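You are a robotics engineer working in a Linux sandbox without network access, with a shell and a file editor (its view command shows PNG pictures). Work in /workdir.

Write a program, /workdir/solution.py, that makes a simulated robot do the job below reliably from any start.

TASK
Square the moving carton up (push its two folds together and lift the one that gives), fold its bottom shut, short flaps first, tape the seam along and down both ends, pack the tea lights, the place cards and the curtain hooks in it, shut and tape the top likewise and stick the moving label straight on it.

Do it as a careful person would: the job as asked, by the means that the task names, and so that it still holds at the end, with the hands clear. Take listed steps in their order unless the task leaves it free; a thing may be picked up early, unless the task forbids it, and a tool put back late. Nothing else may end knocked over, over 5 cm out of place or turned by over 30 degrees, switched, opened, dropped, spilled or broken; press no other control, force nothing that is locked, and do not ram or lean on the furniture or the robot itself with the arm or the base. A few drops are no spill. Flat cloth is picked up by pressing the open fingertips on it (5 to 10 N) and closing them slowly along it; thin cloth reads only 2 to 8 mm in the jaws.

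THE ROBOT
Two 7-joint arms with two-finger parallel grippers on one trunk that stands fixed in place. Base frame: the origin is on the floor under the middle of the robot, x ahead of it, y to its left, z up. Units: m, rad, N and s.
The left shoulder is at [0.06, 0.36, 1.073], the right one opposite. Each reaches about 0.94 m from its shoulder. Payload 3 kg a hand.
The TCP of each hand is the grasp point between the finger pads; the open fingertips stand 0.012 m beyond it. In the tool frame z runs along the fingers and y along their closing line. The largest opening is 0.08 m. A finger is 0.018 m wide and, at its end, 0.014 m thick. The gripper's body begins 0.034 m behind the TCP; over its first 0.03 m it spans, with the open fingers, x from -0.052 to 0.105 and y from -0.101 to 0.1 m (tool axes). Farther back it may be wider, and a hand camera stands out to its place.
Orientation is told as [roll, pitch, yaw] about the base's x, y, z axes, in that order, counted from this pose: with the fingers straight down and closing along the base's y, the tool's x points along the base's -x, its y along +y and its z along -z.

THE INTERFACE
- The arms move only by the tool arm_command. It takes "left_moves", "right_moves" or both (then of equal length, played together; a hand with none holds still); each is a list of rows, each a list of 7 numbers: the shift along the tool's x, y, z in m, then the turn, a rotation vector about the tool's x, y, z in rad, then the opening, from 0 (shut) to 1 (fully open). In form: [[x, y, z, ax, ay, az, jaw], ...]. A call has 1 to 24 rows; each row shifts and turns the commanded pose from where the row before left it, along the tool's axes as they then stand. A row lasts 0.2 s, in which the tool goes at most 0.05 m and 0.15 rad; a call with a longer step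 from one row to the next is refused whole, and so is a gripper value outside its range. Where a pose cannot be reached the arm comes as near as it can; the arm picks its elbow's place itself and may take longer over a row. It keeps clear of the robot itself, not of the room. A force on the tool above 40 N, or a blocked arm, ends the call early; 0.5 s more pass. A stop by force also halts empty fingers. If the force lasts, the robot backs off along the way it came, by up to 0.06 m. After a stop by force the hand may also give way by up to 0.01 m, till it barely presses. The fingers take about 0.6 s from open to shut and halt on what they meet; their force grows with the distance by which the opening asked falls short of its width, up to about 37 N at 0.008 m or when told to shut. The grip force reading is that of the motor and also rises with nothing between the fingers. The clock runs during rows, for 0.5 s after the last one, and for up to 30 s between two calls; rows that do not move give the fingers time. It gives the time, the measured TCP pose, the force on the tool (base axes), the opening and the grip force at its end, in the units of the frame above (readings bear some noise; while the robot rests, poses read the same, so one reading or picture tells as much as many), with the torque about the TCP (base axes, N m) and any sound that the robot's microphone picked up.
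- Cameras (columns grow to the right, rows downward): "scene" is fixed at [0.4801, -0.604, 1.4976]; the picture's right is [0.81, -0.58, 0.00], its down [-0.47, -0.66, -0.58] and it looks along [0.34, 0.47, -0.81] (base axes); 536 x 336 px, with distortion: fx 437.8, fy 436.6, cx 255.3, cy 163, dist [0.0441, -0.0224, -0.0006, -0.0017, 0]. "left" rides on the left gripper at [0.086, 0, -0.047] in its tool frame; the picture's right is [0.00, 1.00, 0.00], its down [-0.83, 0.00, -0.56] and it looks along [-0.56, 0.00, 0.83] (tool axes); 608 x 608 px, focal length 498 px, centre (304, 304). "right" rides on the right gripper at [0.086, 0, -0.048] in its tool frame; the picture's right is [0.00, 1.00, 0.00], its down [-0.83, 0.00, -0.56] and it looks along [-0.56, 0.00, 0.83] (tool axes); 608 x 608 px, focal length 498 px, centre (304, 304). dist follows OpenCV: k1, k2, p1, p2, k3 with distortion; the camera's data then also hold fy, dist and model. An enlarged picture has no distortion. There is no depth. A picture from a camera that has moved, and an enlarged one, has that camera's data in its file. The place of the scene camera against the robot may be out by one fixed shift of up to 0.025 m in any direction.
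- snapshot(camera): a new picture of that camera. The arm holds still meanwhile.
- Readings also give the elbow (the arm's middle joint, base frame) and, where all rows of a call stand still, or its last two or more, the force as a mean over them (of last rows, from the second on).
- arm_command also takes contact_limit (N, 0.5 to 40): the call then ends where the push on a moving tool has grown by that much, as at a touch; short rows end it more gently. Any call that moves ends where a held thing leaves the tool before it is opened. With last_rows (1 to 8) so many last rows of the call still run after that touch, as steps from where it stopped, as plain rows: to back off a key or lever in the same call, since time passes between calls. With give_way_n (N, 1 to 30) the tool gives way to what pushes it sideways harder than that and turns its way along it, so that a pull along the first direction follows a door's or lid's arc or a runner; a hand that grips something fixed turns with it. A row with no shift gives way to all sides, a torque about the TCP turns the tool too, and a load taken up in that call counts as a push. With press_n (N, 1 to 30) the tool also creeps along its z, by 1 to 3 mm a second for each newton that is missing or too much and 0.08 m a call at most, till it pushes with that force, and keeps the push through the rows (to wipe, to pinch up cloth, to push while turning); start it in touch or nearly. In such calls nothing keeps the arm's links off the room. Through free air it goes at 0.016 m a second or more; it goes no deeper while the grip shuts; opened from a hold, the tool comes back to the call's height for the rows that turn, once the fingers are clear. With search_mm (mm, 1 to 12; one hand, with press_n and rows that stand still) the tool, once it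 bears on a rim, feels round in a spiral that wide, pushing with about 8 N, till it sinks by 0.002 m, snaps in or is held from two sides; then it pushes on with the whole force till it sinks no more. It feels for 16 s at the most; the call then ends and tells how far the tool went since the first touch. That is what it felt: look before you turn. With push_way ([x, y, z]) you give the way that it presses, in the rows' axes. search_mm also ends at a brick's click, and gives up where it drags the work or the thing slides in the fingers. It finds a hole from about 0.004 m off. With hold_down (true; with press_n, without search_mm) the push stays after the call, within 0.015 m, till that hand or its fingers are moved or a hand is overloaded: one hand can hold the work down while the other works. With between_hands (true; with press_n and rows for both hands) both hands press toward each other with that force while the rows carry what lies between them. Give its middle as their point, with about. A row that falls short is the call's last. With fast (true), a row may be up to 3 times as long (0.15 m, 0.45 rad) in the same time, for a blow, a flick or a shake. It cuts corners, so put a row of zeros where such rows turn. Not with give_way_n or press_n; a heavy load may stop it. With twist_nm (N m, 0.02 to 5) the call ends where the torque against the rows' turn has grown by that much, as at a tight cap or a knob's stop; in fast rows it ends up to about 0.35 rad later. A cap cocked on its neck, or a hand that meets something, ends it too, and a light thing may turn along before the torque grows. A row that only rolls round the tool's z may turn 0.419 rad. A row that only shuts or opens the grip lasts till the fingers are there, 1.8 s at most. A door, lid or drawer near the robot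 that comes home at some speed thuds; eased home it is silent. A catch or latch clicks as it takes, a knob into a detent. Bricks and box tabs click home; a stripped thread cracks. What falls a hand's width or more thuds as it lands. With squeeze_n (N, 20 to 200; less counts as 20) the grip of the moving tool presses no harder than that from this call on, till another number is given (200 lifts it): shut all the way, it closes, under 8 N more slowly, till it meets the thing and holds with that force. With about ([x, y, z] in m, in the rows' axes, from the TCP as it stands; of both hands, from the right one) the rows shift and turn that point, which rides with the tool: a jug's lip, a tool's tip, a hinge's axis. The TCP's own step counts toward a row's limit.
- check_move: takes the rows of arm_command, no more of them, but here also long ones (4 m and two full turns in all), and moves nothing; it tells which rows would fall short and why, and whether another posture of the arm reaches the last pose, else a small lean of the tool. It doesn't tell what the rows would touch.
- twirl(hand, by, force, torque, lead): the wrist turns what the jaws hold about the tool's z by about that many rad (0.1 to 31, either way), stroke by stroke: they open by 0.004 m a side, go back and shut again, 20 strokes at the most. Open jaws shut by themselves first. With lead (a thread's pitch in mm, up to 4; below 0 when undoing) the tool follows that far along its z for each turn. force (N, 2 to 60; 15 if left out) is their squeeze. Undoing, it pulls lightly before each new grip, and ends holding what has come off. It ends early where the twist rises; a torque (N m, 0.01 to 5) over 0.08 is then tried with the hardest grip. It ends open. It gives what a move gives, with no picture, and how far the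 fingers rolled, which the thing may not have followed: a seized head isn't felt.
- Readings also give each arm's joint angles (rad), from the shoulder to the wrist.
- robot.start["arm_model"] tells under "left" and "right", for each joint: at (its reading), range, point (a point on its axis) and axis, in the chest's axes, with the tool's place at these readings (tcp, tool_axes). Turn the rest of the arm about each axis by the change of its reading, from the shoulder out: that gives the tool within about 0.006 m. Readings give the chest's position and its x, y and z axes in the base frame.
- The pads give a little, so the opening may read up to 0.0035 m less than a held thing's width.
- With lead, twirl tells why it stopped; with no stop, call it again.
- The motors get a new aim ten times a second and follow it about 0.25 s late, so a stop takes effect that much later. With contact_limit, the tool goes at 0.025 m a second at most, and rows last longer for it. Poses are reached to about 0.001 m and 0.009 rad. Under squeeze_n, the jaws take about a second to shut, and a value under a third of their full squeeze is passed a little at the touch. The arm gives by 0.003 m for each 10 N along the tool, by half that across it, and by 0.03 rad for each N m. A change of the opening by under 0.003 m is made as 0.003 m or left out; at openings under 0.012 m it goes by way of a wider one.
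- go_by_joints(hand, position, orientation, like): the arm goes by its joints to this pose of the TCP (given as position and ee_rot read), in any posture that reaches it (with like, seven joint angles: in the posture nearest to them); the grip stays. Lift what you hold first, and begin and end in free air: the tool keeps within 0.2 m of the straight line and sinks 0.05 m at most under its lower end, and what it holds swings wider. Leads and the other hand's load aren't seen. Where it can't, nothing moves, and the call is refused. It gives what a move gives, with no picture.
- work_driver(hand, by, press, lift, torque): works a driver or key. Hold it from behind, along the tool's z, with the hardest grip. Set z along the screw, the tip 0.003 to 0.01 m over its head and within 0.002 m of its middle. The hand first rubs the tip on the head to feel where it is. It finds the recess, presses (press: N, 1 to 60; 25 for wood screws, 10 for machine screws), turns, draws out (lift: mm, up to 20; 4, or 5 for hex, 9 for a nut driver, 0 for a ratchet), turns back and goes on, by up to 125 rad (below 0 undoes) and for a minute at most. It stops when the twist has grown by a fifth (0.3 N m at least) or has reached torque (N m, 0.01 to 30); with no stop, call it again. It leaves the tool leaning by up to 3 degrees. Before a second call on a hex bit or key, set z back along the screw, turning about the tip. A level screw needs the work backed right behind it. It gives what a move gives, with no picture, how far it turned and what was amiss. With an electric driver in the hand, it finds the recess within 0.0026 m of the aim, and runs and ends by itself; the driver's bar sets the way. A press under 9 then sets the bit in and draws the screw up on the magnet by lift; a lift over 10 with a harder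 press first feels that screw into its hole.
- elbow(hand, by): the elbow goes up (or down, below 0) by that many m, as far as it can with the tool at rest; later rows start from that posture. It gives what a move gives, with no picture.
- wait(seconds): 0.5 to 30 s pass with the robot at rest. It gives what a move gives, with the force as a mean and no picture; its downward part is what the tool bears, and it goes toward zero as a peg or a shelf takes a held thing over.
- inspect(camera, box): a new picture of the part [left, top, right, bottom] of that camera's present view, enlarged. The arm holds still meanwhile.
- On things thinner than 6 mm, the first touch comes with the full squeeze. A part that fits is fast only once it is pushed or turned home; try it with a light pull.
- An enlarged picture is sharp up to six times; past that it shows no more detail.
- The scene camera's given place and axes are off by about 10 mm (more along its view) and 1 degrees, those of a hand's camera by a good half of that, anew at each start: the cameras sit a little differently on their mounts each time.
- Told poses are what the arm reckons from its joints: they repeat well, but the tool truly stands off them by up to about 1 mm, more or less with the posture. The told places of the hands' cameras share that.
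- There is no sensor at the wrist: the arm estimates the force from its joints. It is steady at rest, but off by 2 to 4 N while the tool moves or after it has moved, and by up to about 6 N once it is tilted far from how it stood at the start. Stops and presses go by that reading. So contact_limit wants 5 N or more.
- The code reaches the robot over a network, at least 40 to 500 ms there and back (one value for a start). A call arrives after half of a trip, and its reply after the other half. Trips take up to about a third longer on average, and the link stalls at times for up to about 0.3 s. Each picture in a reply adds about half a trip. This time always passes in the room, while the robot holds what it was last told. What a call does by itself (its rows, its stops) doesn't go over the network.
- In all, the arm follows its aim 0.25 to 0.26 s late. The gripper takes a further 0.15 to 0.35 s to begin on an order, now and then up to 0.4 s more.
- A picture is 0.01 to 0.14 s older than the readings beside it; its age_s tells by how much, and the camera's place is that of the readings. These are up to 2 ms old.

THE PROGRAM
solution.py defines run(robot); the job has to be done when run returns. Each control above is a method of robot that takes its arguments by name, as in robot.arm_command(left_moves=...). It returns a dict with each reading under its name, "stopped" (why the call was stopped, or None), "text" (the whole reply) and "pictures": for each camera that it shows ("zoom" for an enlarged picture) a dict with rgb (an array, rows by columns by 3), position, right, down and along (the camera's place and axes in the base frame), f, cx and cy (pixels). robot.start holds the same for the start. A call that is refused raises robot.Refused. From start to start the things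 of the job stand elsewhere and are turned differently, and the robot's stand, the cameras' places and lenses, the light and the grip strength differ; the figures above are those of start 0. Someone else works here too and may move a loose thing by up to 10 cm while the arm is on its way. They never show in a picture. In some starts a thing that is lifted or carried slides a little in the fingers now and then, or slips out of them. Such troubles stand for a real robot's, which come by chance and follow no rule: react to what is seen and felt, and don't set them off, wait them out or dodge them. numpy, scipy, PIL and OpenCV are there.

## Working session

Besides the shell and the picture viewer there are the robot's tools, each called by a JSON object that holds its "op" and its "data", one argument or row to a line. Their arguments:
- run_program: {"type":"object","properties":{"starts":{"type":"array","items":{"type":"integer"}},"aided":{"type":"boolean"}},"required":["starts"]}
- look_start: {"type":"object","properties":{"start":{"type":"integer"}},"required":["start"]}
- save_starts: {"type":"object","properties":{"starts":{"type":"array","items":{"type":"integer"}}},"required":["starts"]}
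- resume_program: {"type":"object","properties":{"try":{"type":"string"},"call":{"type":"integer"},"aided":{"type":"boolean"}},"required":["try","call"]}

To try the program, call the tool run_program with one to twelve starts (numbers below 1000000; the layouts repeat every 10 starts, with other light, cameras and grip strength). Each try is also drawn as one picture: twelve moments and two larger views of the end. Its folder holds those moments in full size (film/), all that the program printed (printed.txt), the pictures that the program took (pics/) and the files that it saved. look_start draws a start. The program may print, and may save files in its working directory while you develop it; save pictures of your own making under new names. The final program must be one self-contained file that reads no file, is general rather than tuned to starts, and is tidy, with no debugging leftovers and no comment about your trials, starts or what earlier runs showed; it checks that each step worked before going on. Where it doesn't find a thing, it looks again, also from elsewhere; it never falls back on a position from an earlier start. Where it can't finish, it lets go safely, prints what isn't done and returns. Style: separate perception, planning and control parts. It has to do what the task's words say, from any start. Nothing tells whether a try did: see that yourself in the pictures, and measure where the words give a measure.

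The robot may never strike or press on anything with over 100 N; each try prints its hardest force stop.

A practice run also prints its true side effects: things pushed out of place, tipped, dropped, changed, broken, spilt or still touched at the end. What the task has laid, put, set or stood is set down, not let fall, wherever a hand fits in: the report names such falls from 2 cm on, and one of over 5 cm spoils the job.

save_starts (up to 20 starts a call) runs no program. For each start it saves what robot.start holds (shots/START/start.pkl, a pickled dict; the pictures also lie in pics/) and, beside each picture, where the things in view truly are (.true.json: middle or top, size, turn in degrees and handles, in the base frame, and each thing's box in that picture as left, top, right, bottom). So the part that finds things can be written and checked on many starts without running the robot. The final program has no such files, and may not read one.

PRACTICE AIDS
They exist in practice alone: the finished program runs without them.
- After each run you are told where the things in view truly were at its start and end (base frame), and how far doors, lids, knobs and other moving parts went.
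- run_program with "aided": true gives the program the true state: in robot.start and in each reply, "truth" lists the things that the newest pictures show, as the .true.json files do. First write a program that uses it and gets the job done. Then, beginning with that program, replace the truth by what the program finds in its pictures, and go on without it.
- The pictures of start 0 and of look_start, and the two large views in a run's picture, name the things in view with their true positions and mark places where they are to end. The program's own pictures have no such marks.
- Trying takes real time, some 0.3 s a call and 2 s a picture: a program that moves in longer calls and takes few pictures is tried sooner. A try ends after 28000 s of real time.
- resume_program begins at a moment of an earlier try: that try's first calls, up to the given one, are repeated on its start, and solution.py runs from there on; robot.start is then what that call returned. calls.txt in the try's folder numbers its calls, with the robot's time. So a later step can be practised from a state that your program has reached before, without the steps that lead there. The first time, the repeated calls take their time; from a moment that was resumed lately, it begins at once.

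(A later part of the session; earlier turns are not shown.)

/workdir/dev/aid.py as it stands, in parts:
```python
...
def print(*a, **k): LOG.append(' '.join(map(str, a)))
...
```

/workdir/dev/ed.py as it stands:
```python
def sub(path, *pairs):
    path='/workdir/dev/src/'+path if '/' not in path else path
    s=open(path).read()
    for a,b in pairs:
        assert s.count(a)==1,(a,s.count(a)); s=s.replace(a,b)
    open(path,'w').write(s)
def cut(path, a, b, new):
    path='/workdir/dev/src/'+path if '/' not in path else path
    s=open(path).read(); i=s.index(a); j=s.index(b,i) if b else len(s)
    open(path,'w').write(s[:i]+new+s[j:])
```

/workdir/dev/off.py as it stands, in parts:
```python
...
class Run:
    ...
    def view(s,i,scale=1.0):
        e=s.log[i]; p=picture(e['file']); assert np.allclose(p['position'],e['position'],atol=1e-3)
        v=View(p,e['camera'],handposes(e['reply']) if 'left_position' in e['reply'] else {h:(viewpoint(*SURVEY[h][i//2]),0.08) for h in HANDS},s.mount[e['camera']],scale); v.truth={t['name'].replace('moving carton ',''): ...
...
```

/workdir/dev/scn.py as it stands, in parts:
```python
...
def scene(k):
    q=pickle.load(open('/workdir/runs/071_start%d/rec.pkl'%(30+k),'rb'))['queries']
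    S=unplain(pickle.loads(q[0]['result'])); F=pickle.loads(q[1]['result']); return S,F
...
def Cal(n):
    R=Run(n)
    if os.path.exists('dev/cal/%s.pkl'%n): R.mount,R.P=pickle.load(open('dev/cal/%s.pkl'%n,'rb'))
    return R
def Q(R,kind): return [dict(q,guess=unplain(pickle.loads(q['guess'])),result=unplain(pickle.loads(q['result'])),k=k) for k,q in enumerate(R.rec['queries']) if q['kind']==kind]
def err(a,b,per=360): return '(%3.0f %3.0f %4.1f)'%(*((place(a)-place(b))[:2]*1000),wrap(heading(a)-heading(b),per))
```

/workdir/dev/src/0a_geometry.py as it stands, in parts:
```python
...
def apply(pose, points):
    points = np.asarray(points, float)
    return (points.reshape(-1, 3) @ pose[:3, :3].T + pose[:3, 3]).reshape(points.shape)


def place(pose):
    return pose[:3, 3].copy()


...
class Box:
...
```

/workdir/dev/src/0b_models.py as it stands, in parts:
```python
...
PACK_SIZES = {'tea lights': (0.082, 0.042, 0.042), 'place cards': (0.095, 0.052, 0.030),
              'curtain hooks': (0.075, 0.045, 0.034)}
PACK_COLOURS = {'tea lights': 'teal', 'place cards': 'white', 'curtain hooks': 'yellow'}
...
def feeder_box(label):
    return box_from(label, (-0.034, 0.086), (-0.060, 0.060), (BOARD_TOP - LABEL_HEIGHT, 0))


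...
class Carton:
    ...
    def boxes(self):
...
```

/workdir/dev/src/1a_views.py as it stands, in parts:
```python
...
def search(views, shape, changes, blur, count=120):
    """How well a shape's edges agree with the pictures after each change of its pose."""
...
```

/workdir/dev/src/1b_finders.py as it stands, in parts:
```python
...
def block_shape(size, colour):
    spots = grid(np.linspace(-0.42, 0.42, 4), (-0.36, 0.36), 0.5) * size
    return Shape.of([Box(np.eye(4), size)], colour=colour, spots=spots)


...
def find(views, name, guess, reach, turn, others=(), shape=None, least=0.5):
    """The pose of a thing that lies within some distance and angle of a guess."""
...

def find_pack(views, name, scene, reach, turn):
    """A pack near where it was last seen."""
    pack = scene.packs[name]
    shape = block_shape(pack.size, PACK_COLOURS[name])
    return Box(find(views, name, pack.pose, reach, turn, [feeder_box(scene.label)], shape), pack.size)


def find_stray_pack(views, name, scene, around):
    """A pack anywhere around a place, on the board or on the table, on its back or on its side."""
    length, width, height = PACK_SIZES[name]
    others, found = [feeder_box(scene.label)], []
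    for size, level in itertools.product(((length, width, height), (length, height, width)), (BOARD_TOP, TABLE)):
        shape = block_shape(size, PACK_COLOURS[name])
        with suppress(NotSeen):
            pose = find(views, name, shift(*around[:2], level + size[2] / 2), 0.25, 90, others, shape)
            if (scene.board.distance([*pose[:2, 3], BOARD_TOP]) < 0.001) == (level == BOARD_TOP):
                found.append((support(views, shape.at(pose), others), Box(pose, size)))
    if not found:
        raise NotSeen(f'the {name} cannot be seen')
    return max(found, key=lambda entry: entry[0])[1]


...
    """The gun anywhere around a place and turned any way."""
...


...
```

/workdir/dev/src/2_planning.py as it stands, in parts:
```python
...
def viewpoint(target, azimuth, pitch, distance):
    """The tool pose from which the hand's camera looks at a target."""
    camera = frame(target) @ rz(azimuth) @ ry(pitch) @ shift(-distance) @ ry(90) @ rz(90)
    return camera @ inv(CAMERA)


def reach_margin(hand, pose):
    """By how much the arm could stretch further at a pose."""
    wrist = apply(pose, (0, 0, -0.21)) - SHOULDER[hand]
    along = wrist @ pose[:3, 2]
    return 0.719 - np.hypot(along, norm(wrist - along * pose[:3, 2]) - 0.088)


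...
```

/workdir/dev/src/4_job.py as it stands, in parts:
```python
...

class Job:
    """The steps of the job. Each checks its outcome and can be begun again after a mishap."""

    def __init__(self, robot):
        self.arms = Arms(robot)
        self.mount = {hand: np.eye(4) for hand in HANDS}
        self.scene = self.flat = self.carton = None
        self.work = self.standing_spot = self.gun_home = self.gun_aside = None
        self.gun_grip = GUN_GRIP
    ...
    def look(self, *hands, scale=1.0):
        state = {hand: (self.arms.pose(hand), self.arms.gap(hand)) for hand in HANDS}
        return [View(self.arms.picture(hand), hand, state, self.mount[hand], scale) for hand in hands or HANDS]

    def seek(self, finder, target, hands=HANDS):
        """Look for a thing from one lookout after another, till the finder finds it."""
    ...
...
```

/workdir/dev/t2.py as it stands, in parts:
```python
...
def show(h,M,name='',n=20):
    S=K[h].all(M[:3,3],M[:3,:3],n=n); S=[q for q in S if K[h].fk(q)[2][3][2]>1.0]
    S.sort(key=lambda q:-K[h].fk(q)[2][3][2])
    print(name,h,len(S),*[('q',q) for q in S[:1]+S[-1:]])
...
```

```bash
            start, corner = (self.gun(x - deeper, height, slant) for x, height, slant in TAPE_UP_FAR_END)
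            arms.move(right=start, speed=0.003, hold=3)
            arms.move(right=corner, speed=0.004)
            if 'rip' in arms.listen():
                break
        else:
            raise Trouble('the tape does not stick to the far end')
        arms.move(right=[self.gun(*station) for station in TAPE_OVER_FAR_END], speed=0.004, hold=2)
        arms.move(left=[long_flap_hold(face, 90, 0.05), shift(y=0.1) @ long_flap_hold(face, 90, 0.12)[0]], speed=0.03)

    def finish_tape(self):
        """While the left hand holds the carton, roll the tape along the seam and down the near end, and part it."""
        arms, face = self.arms, self.carton.face
        arms.move(left=[shift(y=0.08) @ side_hold(face, 0.1), side_hold(face, 0.02)], jaws={'left': 1.0})
        arms.move(left=side_hold(face, -0.004), speed=0.005, hold=2)
        for station in TAPE_ALONG + TAPE_DOWN_NEAR_END:
            arms.move(right=self.gun(*station), speed=0.005, hold=2)
        arms.move(right=[self.gun(*station) for station in TAPE_PARTING], speed=0.012, hold=2)
        ensure('snap' in arms.listen(), 'the tape did not part')
        arms.move(left=[side_hold(face, 0.03), shift(y=0.08) @ side_hold(face, 0.1)])

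    def tape(self):
        arms = self.arms
        self.see_gun()
        self.take_gun()
        arms.move(right=raised(arms.aim['right'], 0.18), speed=0.025)
        arms.move(right=[shift(y=-0.15) @ self.gun(0.08, 0.12, 40), self.gun(END + 0.012, 0.08, 75),
                         self.gun(END + 0.012, 0.08, UPRIGHT)], speed=0.03, turn_speed=6, hold=1)
        self.check_gun_grip()
        self.glance({})
        self.start_tape()
        with suppress(NotSeen):
            self.glance(SHUT)
        self.finish_tape()
        self.carton = self.carton.folded(SHUT)
        self.glance({})
        self.at_work(lambda views: find(views, 'tape', self.carton.top, 0.012, 2), ['left'])
        arms.move(right=shift(y=-0.2) @ self.gun(0.0, 0.06, 40), speed=0.03)

    # -- turning over

    def roll_twice(self):
        """Two quarter turns between both hands; the carton rests on its end in between."""
        arms, work, tight = self.arms, self.work, -0.006
        ground = self.carton.pose @ shift(z=-STANDING)
        arms.together([wall_grip(ground, 0, *offsets) for offsets in ((0.1, 0.04), (0, 0.03), (0, 0.008))],
                      jaws=dict.fromkeys(HANDS, 0.5))
        arms.together([wall_grip(ground, 0, 0, tight)], speed=0.005, hold=2)
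        arms.require_squeeze(7)
        arms.together([wall_grip(ground, 0, 0.012, tight), wall_grip(work, 0, 0.012, tight)], speed=0.01)
        arms.together([wall_grip(work, roll, 0.012, tight) for roll in span(10, 90, 10)] + [wall_grip(work, 90, 0, tight)],
                      speed=0.01, turn_speed=6, hold=2)
        arms.together([wall_grip(work, 90, 0, 0.012)], speed=0.01)
        arms.together([wall_grip(work, 90, 0, 0.012, True)])
        arms.together([wall_grip(work, 90, 0, tight, True)], speed=0.005, hold=2)
        arms.require_squeeze(7)
        arms.together([wall_grip(work, roll, 0.012, tight, True) for roll in span(90, 180, 10)], speed=0.01, turn_speed=6)
        self.carton = Carton(work @ shift(z=CLOSED), self.carton.corner, lower=self.carton.upper)
        arms.together([wall_grip(work, 180, 0, tight, True)], speed=0.005, hold=2)
        arms.together([wall_grip(work, 180, 0, 0.02, True)], speed=0.01)
        arms.together([wall_grip(work, 180, 0.18, 0.04, True)])

    def turn_over(self):
        if not any(self.see_carton().lower):
            self.roll_twice()
            self.see_carton()

    # -- packing

    def splay(self):
        """Bend the long flaps outward, so that the hand fits into the carton."""
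        self.bring_near('tea lights')
        arms, face = self.arms, self.see_carton().face
        arms.together([splay_grip(face, *spot) for spot in ((0.1, 0.16), (0.055, 0.11), (0.055, 0.06))],
                      jaws=dict.fromkeys(HANDS, 0.0))
        arms.together([splay_grip(face, *spot) for spot in ((0.08, 0.06), (0.10, 0.056), (0.115, 0.048), (0.128, 0.036))],
                      speed=0.01, hold=2)
        arms.together([splay_grip(face, 0.10, 0.06), splay_grip(face, 0.10, 0.16)], speed=0.02)
        ensure(max(self.see_carton(SPLAYED).upper[LEFT:]) < -15, 'they spring back')

    def see_packs(self, wanted):
        """Find the wanted pack again, and the others as far as they show."""
        def near_their_places(views):
            for name in self.scene.packs:
                with suppress(NotSeen):
                    self.scene.packs[name] = find_pack(views, name, self.scene, 0.12, 45)
            return find_pack(views, wanted, self.scene, 0.01, 5)

        middle = apply(self.scene.board.pose, (-0.09, 0, 0))
        try:
            self.seek(near_their_places, middle, ['left'])
        except NotSeen:
            middle = (middle + place(self.work)) / 2
            self.scene.packs[wanted] = self.seek(lambda views: find_stray_pack(views, wanted, self.scene, middle), middle)

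    def grasp_for(self, hand, name, carton=None):
        obstacles = self.scene.obstacles(without=name) + (carton or self.carton).boxes()
        if hand == 'right':
            return plan_grasp(hand, self.scene.packs[name], obstacles, (PACK_LEAN,))
        return plan_grasp(hand, self.scene.packs[name], obstacles, (0, 15, -15, 25, -25), (0, 8, -8))

    def pick(self, hand, name):
        """Take a pack, after a look from close above, and make sure that it sits in the middle of the grip."""
        def grasp():
            pose = self.grasp_for(hand, name)
            ensure(pose is not None, f'the {hand} hand cannot get at the {name}')
            return pose

        arms, pose = self.arms, grasp()
        if hand == 'right':
            arms.swing('left', ASIDE)
        else:
            arms.swing('right', vantage('right', place(self.work) + 0.14 * Z, *LOOKOUTS[0]))
        arms.swing(hand, raised(pose, 0.22))
        arms.move(**{hand: raised(pose, 0.085)}, jaws={hand: 1.0}, hold=1)
        pack = self.scene.packs[name] = find_pack(self.look(hand, scale=0.4), name, self.scene, 0.06, 20)
        pose, width = grasp(), pack.size[1]
        arms.move(**{hand: (raised(pose, 0.04), (width + 0.02) / OPENING)}, speed=0.015)
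        arms.lower(**{hand: pose})
        self.take(hand, name, width - 0.004, width + 0.003)
        held = find_shaded_pack(self.look(hand, scale=0.25), name, pack, 0.045, 3, least=0)
        ensure(abs(apply(inv(pack.pose), place(held.pose))[0]) < 0.012, f'the {name} are off the middle of the grip')

    def bring_near(self, name):
        """If the right hand cannot take a pack from beside the spread flaps, put it where it can."""
        self.see_packs(name)
        splayed = self.carton.folded(SPLAYED)
        if self.grasp_for('right', name, splayed) is not None:
            return
        hand = 'left' if self.grasp_for('left', name) is not None else 'right'
        self.pick(hand, name)
        pack, grasp = self.scene.packs[name], self.taken[hand]
        goal = plan_relay(hand, pack, grasp, self.scene.board, self.scene.obstacles(without=name)[1:] + splayed.boxes())
        self.arms.move(**{hand: raised(grasp, 0.11)}, speed=0.025)
        self.set_down(hand, goal.pose @ inv(pack.pose) @ grasp)
        self.scene.packs[name] = goal

    def stow(self, name, under):
        arms, size = self.arms, self.scene.packs[name].size
        path = stow_path(self.carton, size, under)
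        above = raised(self.taken['right'], path[0][2, 3] - self.taken['right'][2, 3])
        arms.move(right=[above, *turning_way('right', above, path[0])], speed=0.03, turn_speed=6)
        arms.move(right=path[1:], speed=0.01, turn_speed=4.5, hold=1)
        self.let_go('right', 0.009)
        arms.move(right=[path[-1] @ shift(z=-0.018), *path[-3::-1]], speed=0.015, turn_speed=6)

    def lies_inside(self, name, under):
        """Whether the pack shows in the carton, at its near end or on the pile in its middle."""
        size = self.scene.packs[name].size
        spot = shift(-0.065 if under is None else 0, 0, PLY / 2 - SHORT_HINGE + (under or 0) + size[2] / 2)
        guess = Box(self.carton.pose @ spot @ rz(90), size)
        with suppress(NotSeen):
            return bool(self.at_work(lambda views: find_shaded_pack(views, name, guess, 0.03, 20, self.carton.boxes())))
        return False

    def pack(self, name):
        """The first pack goes to the near end; the others are piled up in the middle, where the hand fits."""
        under = sum(size[2] - 0.002 for size in list(self.packed.values())[1:]) if self.packed else None
        if not (self.failures and self.lies_inside(name, under)):
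            self.bring_near(name)
            self.pick('right', name)
            self.stow(name, under)
            self.see_carton()
            ensure(self.lies_inside(name, under), 'they do not show in the carton')
        self.packed[name] = self.scene.packs.pop(name).size

    # -- labelling

    def peel_label(self):
        arms = self.arms
        arms.move(left=viewpoint(place(self.scene.label), -20 - 10 * self.failures, 46, 0.3), jaws={'left': 1.0}, hold=1)
        self.scene.label = find(self.look('left', scale=0.7), 'label', self.scene.label, 0.1, 25)
        end = self.scene.label @ shift(-LABEL_SIZE[0] / 2)
        arms.move(left=[label_grip(end, -0.025, 0.1), label_grip(end, -0.025, 0)], jaws={'left': 0.35})
        arms.move(left=label_grip(end, 0.011, 0), speed=0.01)
        arms.move(left=(label_grip(end, 0.011, 0.006), 0.0), speed=0.002)
        self.take('left', 'label', LABEL_GAP, 0.002)
        arms.move(left=label_grip(end, 0.068, 0.115, 48), speed=0.005)
        arms.move(left=label_grip(end, 0.0, 0.2), speed=0.025)

    def lay_label(self, surface):
        """Lay the label's free end down, pin it with the right hand and let the other end go."""
        arms = self.arms
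        arms.move(left=[label_grip(surface, 0.006, 0.14), label_grip(surface, 0.006, 0.095)], speed=0.025, hold=2)
        arms.swing('right', label_dab(surface @ shift(y=-0.2), 0.05, 0.1))
        arms.move(left=[label_grip(surface, *spot) for spot in LABEL_LAYING], speed=0.005, hold=2)
        arms.move(right=[label_dab(surface, 0.05, 0.05), label_dab(surface, 0.03, 0.01)], jaws={'right': 0.4}, speed=0.03)
        arms.move(right=label_dab(surface, 0.03, -0.004), speed=0.004, hold=2)
        del self.taken['left']
        arms.move(left=[(label_grip(surface, -0.037, 0.026), 0.1), (label_grip(surface, -0.036, 0.03), 0.2)],
                  speed=0.005, hold=3)
        arms.move(left=label_grip(surface, -0.065, 0.03), speed=0.003)
        arms.move(left=[shift(y=0.15) @ label_grip(surface, -0.065, 0.04), shift(y=0.22) @ label_grip(surface, -0.065, 0.14)],
                  speed=0.03)
        arms.swing('left', ASIDE)

    def press_label(self, surface):
        arms = self.arms
        for x in (0.045, 0.015, -0.015, -0.045):
            arms.move(right=[raised(arms.aim['right'], 0.012), label_dab(surface, x, 0.008)], speed=0.015)
            arms.move(right=label_dab(surface, x, -0.004), speed=0.004, hold=1)
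        arms.move(right=raised(arms.aim['right'], 0.15))

    def label(self):
        surface = self.see_carton().top @ shift(y=0.04)
        if 'left' not in self.taken:
            self.peel_label()
        self.lay_label(surface)
        self.press_label(surface)
        stuck = self.at_work(lambda views: find(views, 'label', surface, 0.04, 20))
        if apart(stuck, surface)[1] > 5:
            print('The label is not quite straight.')


def run(robot):
    Job(robot).do()
E
cat > /tmp/e.py <<'E'
exec(open('dev/ed.py').read())
sub('2_planning.py',('''TAPE_START = END - 0.012, LEG, UPRIGHT
TAPE_OVER_FAR_END = (END - 0.012, TOP - 0.013, UPRIGHT), (END''','''TAPE_APPROACH = (END + 0.012, 0.04, UPRIGHT), (END + 0.01, LEG, UPRIGHT)
TAPE_UP_FAR_END = (END - 0.012, LEG, UPRIGHT), (END - 0.012, TOP - 0.013, UPRIGHT)
TAPE_OVER_FAR_END = (END'''),
('PACK_LEAN, PACK_DEPTH = 15, 0.014\n','PACK_LEAN, PACK_DEPTH = 15, 0.014\nLABEL_LAYING = (0.006, 0.085), (-0.02, 0.064), (-0.033, 0.032), (-0.038, 0.02)\n'))
sub('0b_models.py',('LABEL_HEIGHT = 0.824','LABEL_HEIGHT, LABEL_GAP = 0.824, 0.0001'))
sub('1b_finders.py',('''def find_held_gun(''','''def find_stray_gun(views, around):
    """The gun anywhere around a place and turned any way; its roll is found first, by its colour."""
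    shape = SHAPES['tape gun'].at(inv(shift(*ROLL_CENTRE)))
    return find(views, 'tape gun', shift(*around[:2], GUN_HEIGHT), 0.3, 180, shape=shape) @ inv(shift(*ROLL_CENTRE))


def find_held_gun('''))
E
python3 /tmp/e.py; sed -i 's/; its roll is found first, by its colour\./\./' dev/src/1b_finders.py
cat > dev/aid.py <<'E'
import base64, traceback, builtins, sys, time
LOG = []
def print(*a, **k): LOG.append(' '.join(map(str, a)))
REC = None
def short(M): return '(%.3f %.3f %.3f|%.0f)' % (*place(M), heading(M))
def tpose(t, d=0): return frame(t['centre']) @ rz(t['yaw'] + d)
def near_yaw(M, guess): return M if guess is None or M[:3, 0] @ guess[:3, 0] > 0 else M @ rz(180)
def err(a, b, per=360): return '(%.0f %.0f %.1f)' % (*((place(a) - place(b))[:2] * 1000), wrap(heading(a) - heading(b), per))
def true_flat():
    F = tpose(REC.truth['moving carton'], 90) @ shift(0, -0.08); F[2, 3] = TABLE; return F
def true_gun():
    t = REC.truth['red tape gun']
    return frame(t['handles'][0]) @ rz(t['yaw'] - 90) @ shift(0.039, 0.238)
def true_carton(guess):
    T = REC.truth; t = T['moving carton']; z = t['centre'][2]; bottom_up = z > 0.84
    recent = max(('left wall', 'right wall', 'back wall'), key=lambda k: REC.fresh.get(k, -1))
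    th = T[recent]['now'] if recent != 'back wall' else 180 - T[recent]['now']
    if bottom_up:
        F = rz(t['yaw'] + 180); c = np.array(t['centre']) - WIDTH / 2 * apply(F, (cos(th), sin(th), 0))
    else:
        F = rz(wrap(t['yaw'], 180)); c = np.array(t['centre']) - WIDTH / 2 * apply(F, (cos(180 - th), sin(180 - th), 0)); th = 180 - th
    c[2] = TABLE + (STANDING if bottom_up else CLOSED)
    C = Carton(near_yaw(frame(c) @ F, guess.pose), th, guess.upper, guess.lower); up = {}
    for k, f in T.items():
        if k.endswith('bottom flap' if bottom_up else 'top flap') and REC.fresh[k] >= REC.calls - 2:
            up[min(FLAPS, key=lambda i: norm(place(C.wall(i)[0])[:2] - f['pivot'][:2]))] = f['now']
    return C.folded(up), up
def plain(x):
    if isinstance(x, (Box, Carton, Scene)): return (type(x).__name__, {k: plain(v) for k, v in x.__dict__.items()})
    if isinstance(x, dict): return {k: plain(v) for k, v in x.items()}
    return x
def unplain(x):
    if isinstance(x, tuple) and len(x) == 2 and isinstance(x[0], str): return globals()[x[0]](**{k: unplain(v) for k, v in x[1].items()})
    if isinstance(x, dict): return {k: unplain(v) for k, v in x.items()}
    return x
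def told(kind, views, guess, result, **more):
    REC.queries.append(dict(kind=kind, views=[v.index for v in views], guess=pickle.dumps(plain(guess)), result=pickle.dumps(plain(result)), **more))
SHARE = [0]; DEPTH = [0]
_require = require
def require(views, name, shape, others, least):
    SHARE[0] = support(views, shape, others); _require(views, name, shape, others, least)
def pics(views): return 'p' + ','.join(str(v.index) for v in views)
def truth_of(name):
    key = {'flat carton': 'moving carton', 'tape gun': 'red tape gun', 'label': 'moving label'}.get(name, name)
    if key not in REC.truth or REC.fresh[key] < REC.calls - 2: return None
    return true_flat() if name == 'flat carton' else true_gun() if name == 'tape gun' else tpose(REC.truth[key], 90 * (name == 'label'))
_find = find
def find(views, name, guess, reach, turn, *a, **k):
    if DEPTH[0]: return _find(views, name, guess, reach, turn, *a, **k)
    T = truth_of(name); R = None
    try:
        R = _find(views, name, guess, reach, turn, *a, **k); return R
    except NotSeen:
        if name in LENIENT and reach < 0.02: return guess
        raise
    finally:
        told('find', views, guess, T, name=name, found=R, reach=reach, turn=turn, scale=views[0].rgb.shape[0] / 608)
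        print('  %s %s r%.2f s%.2f' % (name, pics(views), reach, SHARE[0]), 'NOTSEEN' if R is None else 'moved ' + err(R, guess, 180), '' if T is None else 'err ' + err(guess if R is None else R, T, 180))
_find_all = find_all
def find_all(views):
    DEPTH[0] += 1
    try: m, S, F = _find_all(views)
    finally: DEPTH[0] -= 1
    told('scene', views, None, S)
    if 'moving label' in REC.truth: print('  scene', 'edge %.3f' % S.table_edge, 'flat', err(F, true_flat()), 'gun', err(S.gun, true_gun()), 'label', err(S.label, tpose(REC.truth['moving label'], 90)), *(err(b.pose, tpose(REC.truth[n]), 180) for n, b in S.packs.items()))
    return m, S, F
_find_carton = find_carton
def find_carton(views, guess):
    C = None
    try: C = _find_carton(views, guess); return C
    finally:
        line = '  carton %s s%.2f ' % (pics(views), SHARE[0]) + ('NOTSEEN' if C is None else '%s moved %s c%.0f %s' % (short(C.pose), err(C.pose, guess.pose), C.corner, np.round(C.upper).astype(int)))
        T, seen = true_carton(guess) if 'moving carton' in REC.truth else (None, {}); told('carton', views, guess, T, seen=seen, found=plain(C))
        if T is not None:
            c = C or guess; line += ' err %s c%+.0f %s tilt %s' % (err(c.pose, T.pose), c.corner - T.corner, [int(c.upper[i] - seen[i]) if i in seen else '' for i in FLAPS], REC.truth['moving carton']['tilt'])
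        print(line)
_find_held_gun = find_held_gun
def find_held_gun(views, guess):
    G = None; T = None
    try: G = _find_held_gun(views, guess); return G
    finally:
        f = lambda G: 'NOTSEEN' if G is None else '%s %.1f' % (np.round(place(inv(guess) @ G) * 1000, 1), np.degrees(turn_between(guess, G))[0])
        if 'red tape gun' in REC.truth:
            t = REC.truth['red tape gun']; mk = lambda p: guess @ shift(-0.039, -0.19 + p[1], p[2]) @ rx(p[0] * 1000) @ shift(0.039, 0.19)
            T = mk(least_squares(lambda p: np.r_[apply(mk(p), (-0.039, -0.238, 0)) - t['handles'][0], apply(mk(p), (-0.054, -0.143, 0)) - t['centre']], np.zeros(3)).x)
        told('held', views, guess, T, found=G); print('  held gun %s s%.2f' % (pics(views), SHARE[0]), f(G), '' if T is None else 'true ' + f(T))
_look = Job.look
def look(self, *hands, **k):
    views = _look(self, *hands, **k)
    for i, v in enumerate(views): v.index = len(REC.log) - len(views) + i
    return views
Job.look = look
_move = Arms.move
def move(self, *a, **k):
    f = sys._getframe(1); inner = f.f_code.co_name
    while f.f_code.co_name in ('together', 'grip', 'move', 'lower'): f = f.f_back
    n = len(self.heard); r = None
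    try: r = _move(self, *a, **k); return r
    finally:
        line = ' TOUCH' if r else ''
        for h in HANDS:
            F = self.force(h); e = (place(self.pose(h)) - place(self.aim[h])) * 1000
            if norm(F) > 6.5 or norm(e) > 3.5: line += ' %s F%s e%s' % (h[0], np.round(F).astype(int), np.round(e).astype(int))
            if inner == 'grip' and k['jaws'].get(h) == 0: line += ' gap %.4f' % self.gap(h)
        if f.f_code.co_name in SNAP:
            REC.snapshot(camera='scene'); t = REC.truth['moving carton']
            line += ' | p%d c%s y%.0f t%.0f w%s' % (len(REC.log), np.round(t['centre'], 3), t['yaw'], t['tilt'], [round(REC.truth[k]['now']) for k in ('left wall', 'right wall') if REC.fresh.get(k) == REC.calls])
        if line or self.heard[n:]: print('   #%d %s:%d' % (REC.calls + CALL0, f.f_code.co_name, f.f_lineno), line, ' '.join(sorted(set(self.heard[n:].replace('heard:', ' ').replace(',', ' ').split()))))
Arms.move = move
_init = Trouble.__init__
def init(self, *a):
    _init(self, *a); f = sys._getframe(1); st = []
    while f and f.f_code.co_name not in ('persist', 'run'): st.append('%s:%d' % (f.f_code.co_name, f.f_lineno)); f = f.f_back
    if not isinstance(self, NotSeen): print('   !! #%d' % (REC.calls + CALL0), str(a[0])[:150], [s for s in st if not s.startswith(('move', 'together', 'ensure'))][:3], *(np.round(JOB.arms.reply[h + '_joint angles'], 1) for h in HANDS))
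Trouble.__init__ = init
STATE_KEYS = ('mount', 'scene', 'flat', 'carton', 'work', 'standing_spot', 'packed', 'gun_home', 'gun_aside', 'gun_grip', 'taken')
LENIENT = ('flat carton',)
def finale(job): pass
def run(robot):
    global REC, JOB
    REC = Recorder(robot); REC.queries = []; JOB = job = Job(REC); states = {}; ok = True
    if STATE:
        st = pickle.loads(base64.b64decode(STATE)); job.arms.posture = st.pop('posture'); aim = st.pop('aim'); job.arms.aim = {h: aim[h] if apart(aim[h], job.arms.aim[h])[0] < 0.02 else job.arms.aim[h] for h in HANDS}; job.arms.jaw = st.pop('jaw'); REC.truth = {**st.pop('truth'), **REC.truth}; REC.fresh = {k: -9 for k in REC.truth}
        for k, v in st.items(): setattr(job, k, unplain(v))
    def keep(i): states[i] = (REC.calls + CALL0, pickle.dumps(dict({k: plain(getattr(job, k)) for k in STATE_KEYS}, posture=job.arms.posture, aim=job.arms.aim, jaw=job.arms.jaw, truth=REC.truth)))
    try:
        for i, (name, step) in list(enumerate(job.steps()))[FIRST:LAST]:
            if i > FIRST: job.arms.wait(0.5)
            keep(i); REC.tag = name; print('== %d %s (call %d, %.0f s)' % (i, name, REC.calls + CALL0, job.arms.reply['time']))
            ok = job.persist(name, step)
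            if not ok: job.recover(keep_label=False); break
        if ok: job.arms.wait(0.5); keep(i + 1); REC.tag = 'finale'; finale(job)
    except Exception as e:
        ok = False; print('CRASH', repr(e), [(f.name, f.lineno) for f in traceback.extract_tb(e.__traceback__)][1:][-4:])
    REC.save(mount=job.mount, states=states, queries=REC.queries); open('log.txt', 'w').write('\n'.join(LOG) + '\n')
    builtins.print('OK' if ok else 'FAILED', *[l[:90] for l in LOG if l.startswith(('Could', 'CRASH', 'The'))][:5], sep=' | ')
E
cat > dev/build.py <<'E'
"""build.py [final=1] [from=RUN:STEP] [last=N] [call=N] [extra=file] [snap=func] -> solution.py"""
import sys,glob,pickle,base64
o=dict(a.split('=') for a in sys.argv[1:])
src=''.join(open(f).read().rstrip('\n')+'\n\n\n' for f in sorted(glob.glob('/workdir/dev/src/*.py'))).rstrip('\n')+'\n'
if 'final' not in o:
    state,first,call0='',0,0
    if 'from' in o:
        run,first=o['from'].split(':'); first=int(first); d=sorted(glob.glob('/workdir/runs/%s*'%run))[-1]
        call0,st=pickle.load(open(d+'/rec.pkl','rb'))['states'][first]; state=base64.b64encode(st).decode(); print('resume',d.split('/')[-1],'call',call0)
    call0=int(o.get('call',call0))
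    src+='SNAP=%r\n'%o.get('snap','').split(',')+'FIRST,LAST,CALL0=%d,%d,%d\nSTATE=%r\n'%(first,int(o.get('last',99)),call0,state)+open('/workdir/dev/rec.py').read()+open('/workdir/dev/aid.py').read()
    for f in filter(None,o.get('extra','').split(',')): src+=open(f).read()
open('/workdir/solution.py','w').write(src); exec(compile(src,'solution.py','exec'),{'__name__':'__main__'})
E
cat > dev/fin.py <<'E'
def finale(job):
    C = job.carton; a = job.arms
    a.swing('right', viewpoint(apply(C.face, (-0.112, 0, -0.04)), 25, 35, 0.3)); job.look('right')
    a.swing('right', vantage('right', place(job.work) + 0.14 * Z, 55, 47))
    a.swing('left', viewpoint(apply(C.face, (0.112, 0, -0.04)), -115, 55, 0.33)); job.look('left')
    a.swing('left', vantage('left', place(job.work) + 0.14 * Z, 55, 47))
E
python3 dev/build.py extra=dev/fin.py && python3 -m pyflakes solution.py 2>&1 | head; wc -l solution.py
```

```text
python3.13: No module named pyflakes
2112 solution.py
```

```bash
cd /workdir; export OMP_NUM_THREADS=1 OPENBLAS_NUM_THREADS=1; cat > dev/lint.py <<'E'
import ast,builtins,glob,re,symtable
src=''.join(open(f).read() for f in sorted(glob.glob('/workdir/dev/src/*.py'))); g={}; exec(src,g)
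def walk(t):
    for s in t.get_symbols():
        if s.is_global() and s.is_referenced() and s.get_name() not in g and not hasattr(builtins,s.get_name()): print('undefined',s.get_name(),t.get_name())
        if t.get_type()=='function' and s.is_local() and not s.is_referenced() and s.get_name() not in('_','self','.0') and not any(s.get_name() in [x.get_name() for x in c.get_symbols()] for c in t.get_children()): print('unused local',s.get_name(),t.get_name())
    for c in t.get_children(): walk(c)
walk(symtable.symtable(src,'s','exec'))
names=[k for k in g if not k.startswith('__')]+[n.name for n in ast.walk(ast.parse(src)) if isinstance(n,ast.FunctionDef) and not n.name.startswith('__')]
print('unused',[k for k in set(names) if len(re.findall(r'\b%s\b'%k,src))<2])
for obj,cls in (('self','Job'),('arms','Arms')):
    body=src[src.index('class Job'):]
    for a in set(re.findall(r'\b%s\.(\w+)'%obj,body)):
        if not hasattr(g[cls],a) and not re.search(r'self\.%s\b[^\n(]*='%a,src[src.index('class '+cls):]): print('no attribute',obj,a)
print('long lines',sum(len(l)>125 for l in src.splitlines()),'of',len(src.splitlines()))
E
python3 dev/lint.py; cat > dev/t38.py <<'E'
exec(open('dev/scn.py').read())
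print([round(reach_margin(h,viewpoint(*v)),3) for h,v in (('left',((0.70, 0.13, 0.76), 0, 60, 0.29)),('right',((0.80, -0.50, 0.76), 0, 60, 0.29)))], place(viewpoint((0.70, 0.13, 0.76), 0, 60, 0.29)))
for n in ('080_start50','080_start54','078_start42'):
    R=Cal(n); S=Q(R,'scene')[0]['result']; q=[q for q in Q(R,'carton') if R.log[q['views'][0]]['tag'].startswith('spread')][0]; V=[R.view(i) for i in q['views']]
    for name in PACK_SIZES:
        t=time.time()
        try: B=find_stray_pack(V,name,S,(0.67,-0.05)); print(n,name,B.size,err(B.pose,S.packs[name].pose,180),'%.1fs'%(time.time()-t))
        except NotSeen as e: print(n,e)
    q=Q(R,'flat')[1]; v=R.view(q['views'][1]); V=[R.view(i) for i in Q(R,'scene')[0]['views'][1:2]]; t=time.time()
    print('gun',err(find_stray_gun(V,(0.7,-0.4)),S.gun),'%.1fs'%(time.time()-t))
E
python3 dev/t38.py
```

```text
undefined hand top
undefined name top
undefined size top
unused local pose hand_boxes
undefined self top
unused local red colours
unused local green colours
unused local blue colours
unused local views cover
unused local blur search
unused local pose slides
unused local points misses
unused local values remount
unused local ys grid
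unused local z grid
unused local target vantage
unused local azimuth vantage
unused local pitch vantage
unused local radius clearance
unused local at crease_path
unused local face splay_grip
unused local across splay_grip
unused local height splay_grip
unused local spot wall_grip
unused local across wall_grip
unused local part move
unused local hand genexpr
unused local scale look
unused local state look
unused local held keep_at_work
unused ['run']
long lines 3 of 1943
[np.float64(0.162), np.float64(0.092)] [0.637 0.13  0.958]
080_start50 the tea lights cannot be seen
080_start50 place cards (0.095, 0.052, 0.03) (  2   1 -0.7) 1.7s
080_start50 curtain hooks (0.075, 0.045, 0.034) (  2  -0 -1.7) 1.4s
gun ( -1   1 -0.0) 0.4s
080_start54 the tea lights cannot be seen
080_start54 the place cards cannot be seen
080_start54 curtain hooks (0.075, 0.045, 0.034) ( -2   1  0.8) 1.4s
gun (  1  -1 -0.4) 0.4s
078_start42 the tea lights cannot be seen
078_start42 place cards (0.095, 0.052, 0.03) (  0   1 -0.1) 1.6s
078_start42 curtain hooks (0.075, 0.045, 0.034) (  0   1 -0.3) 1.4s
gun ( -3   1 -0.1) 0.4s
```

```bash
cd /workdir; export OMP_NUM_THREADS=1 OPENBLAS_NUM_THREADS=1; cat > /tmp/e.py <<'E'
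exec(open('dev/ed.py').read())
sub('1b_finders.py',('''def find_pack(views, name, scene, reach, turn):
    """A pack near where it was last seen."""
    pack = scene.packs[name]
    shape = block_shape(pack.size, PACK_COLOURS[name])
    return Box(find(views, name, pack.pose, reach, turn, [feeder_box(scene.label)], shape), pack.size)
''','''def find_pack(views, name, guess, reach, turn, others):
    return Box(find(views, name, guess.pose, reach, turn, others, block_shape(guess.size, PACK_COLOURS[name])), guess.size)
'''),
('def find_stray_pack(views, name, scene, around):','def find_stray_pack(views, name, around, board, others):'),
('    others, found = [feeder_box(scene.label)], []\n','    found = []\n'),('scene.board.distance','board.distance'))
cut('4_job.py','    def see_packs(','    def grasp_for','''    def see_packs(self, wanted):
        """Find the wanted pack again, and the others as far as they show."""
        packs, board, others = self.scene.packs, self.scene.board, [feeder_box(self.scene.label), *self.carton.boxes()]

        def near_their_places(views):
            for name in packs.keys() - {wanted}:
                with suppress(NotSeen):
                    packs[name] = find_pack(views, name, packs[name], 0.12, 45, others)
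            return find_pack(views, wanted, packs[wanted], 0.12, 45, others)

        middle = apply(board.pose, (-0.09, 0, 0))
        try:
            packs[wanted] = self.seek(near_their_places, middle, ['left'])
        except NotSeen:
            middle = (middle + place(self.work)) / 2
            packs[wanted] = self.seek(lambda views: find_stray_pack(views, wanted, middle, board, others), middle)

''')
sub('4_job.py',("pack = self.scene.packs[name] = find_pack(self.look(hand, scale=0.4), name, self.scene, 0.06, 20)","pack = self.scene.packs[name] = find_pack(self.look(hand, scale=0.4), name, self.scene.packs[name], 0.06, 20, ())"))
sub('dev/t38.py',("find_stray_pack(V,name,S,(0.67,-0.05))","find_stray_pack(V,name,(0.67,-0.05),S.board,[feeder_box(S.label)]+q['result'].boxes())"))
E
python3 /tmp/e.py; python3 dev/t38.py; python3 dev/build.py extra=dev/fin.py
```

```text
[np.float64(0.162), np.float64(0.092)] [0.637 0.13  0.958]
080_start50 tea lights (0.082, 0.042, 0.042) (  2   2  0.5) 4.2s
080_start50 place cards (0.095, 0.052, 0.03) (  2   1 -0.7) 4.1s
080_start50 curtain hooks (0.075, 0.045, 0.034) (  2  -0 -1.7) 3.2s
gun ( -1   1 -0.0) 0.4s
080_start54 tea lights (0.082, 0.042, 0.042) (-34  17 -81.8) 4.0s
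080_start54 place cards (0.095, 0.052, 0.03) ( -3   1  1.0) 4.3s
080_start54 curtain hooks (0.075, 0.045, 0.034) ( -3   1  0.8) 3.5s
gun (  1  -1 -0.4) 0.4s
078_start42 tea lights (0.082, 0.042, 0.042) ( 20  11 -82.1) 3.6s
078_start42 place cards (0.095, 0.052, 0.03) (  0   1  0.0) 3.8s
078_start42 curtain hooks (0.075, 0.045, 0.034) (  0   1 -0.3) 3.1s
gun ( -3   1 -0.1) 0.4s
```

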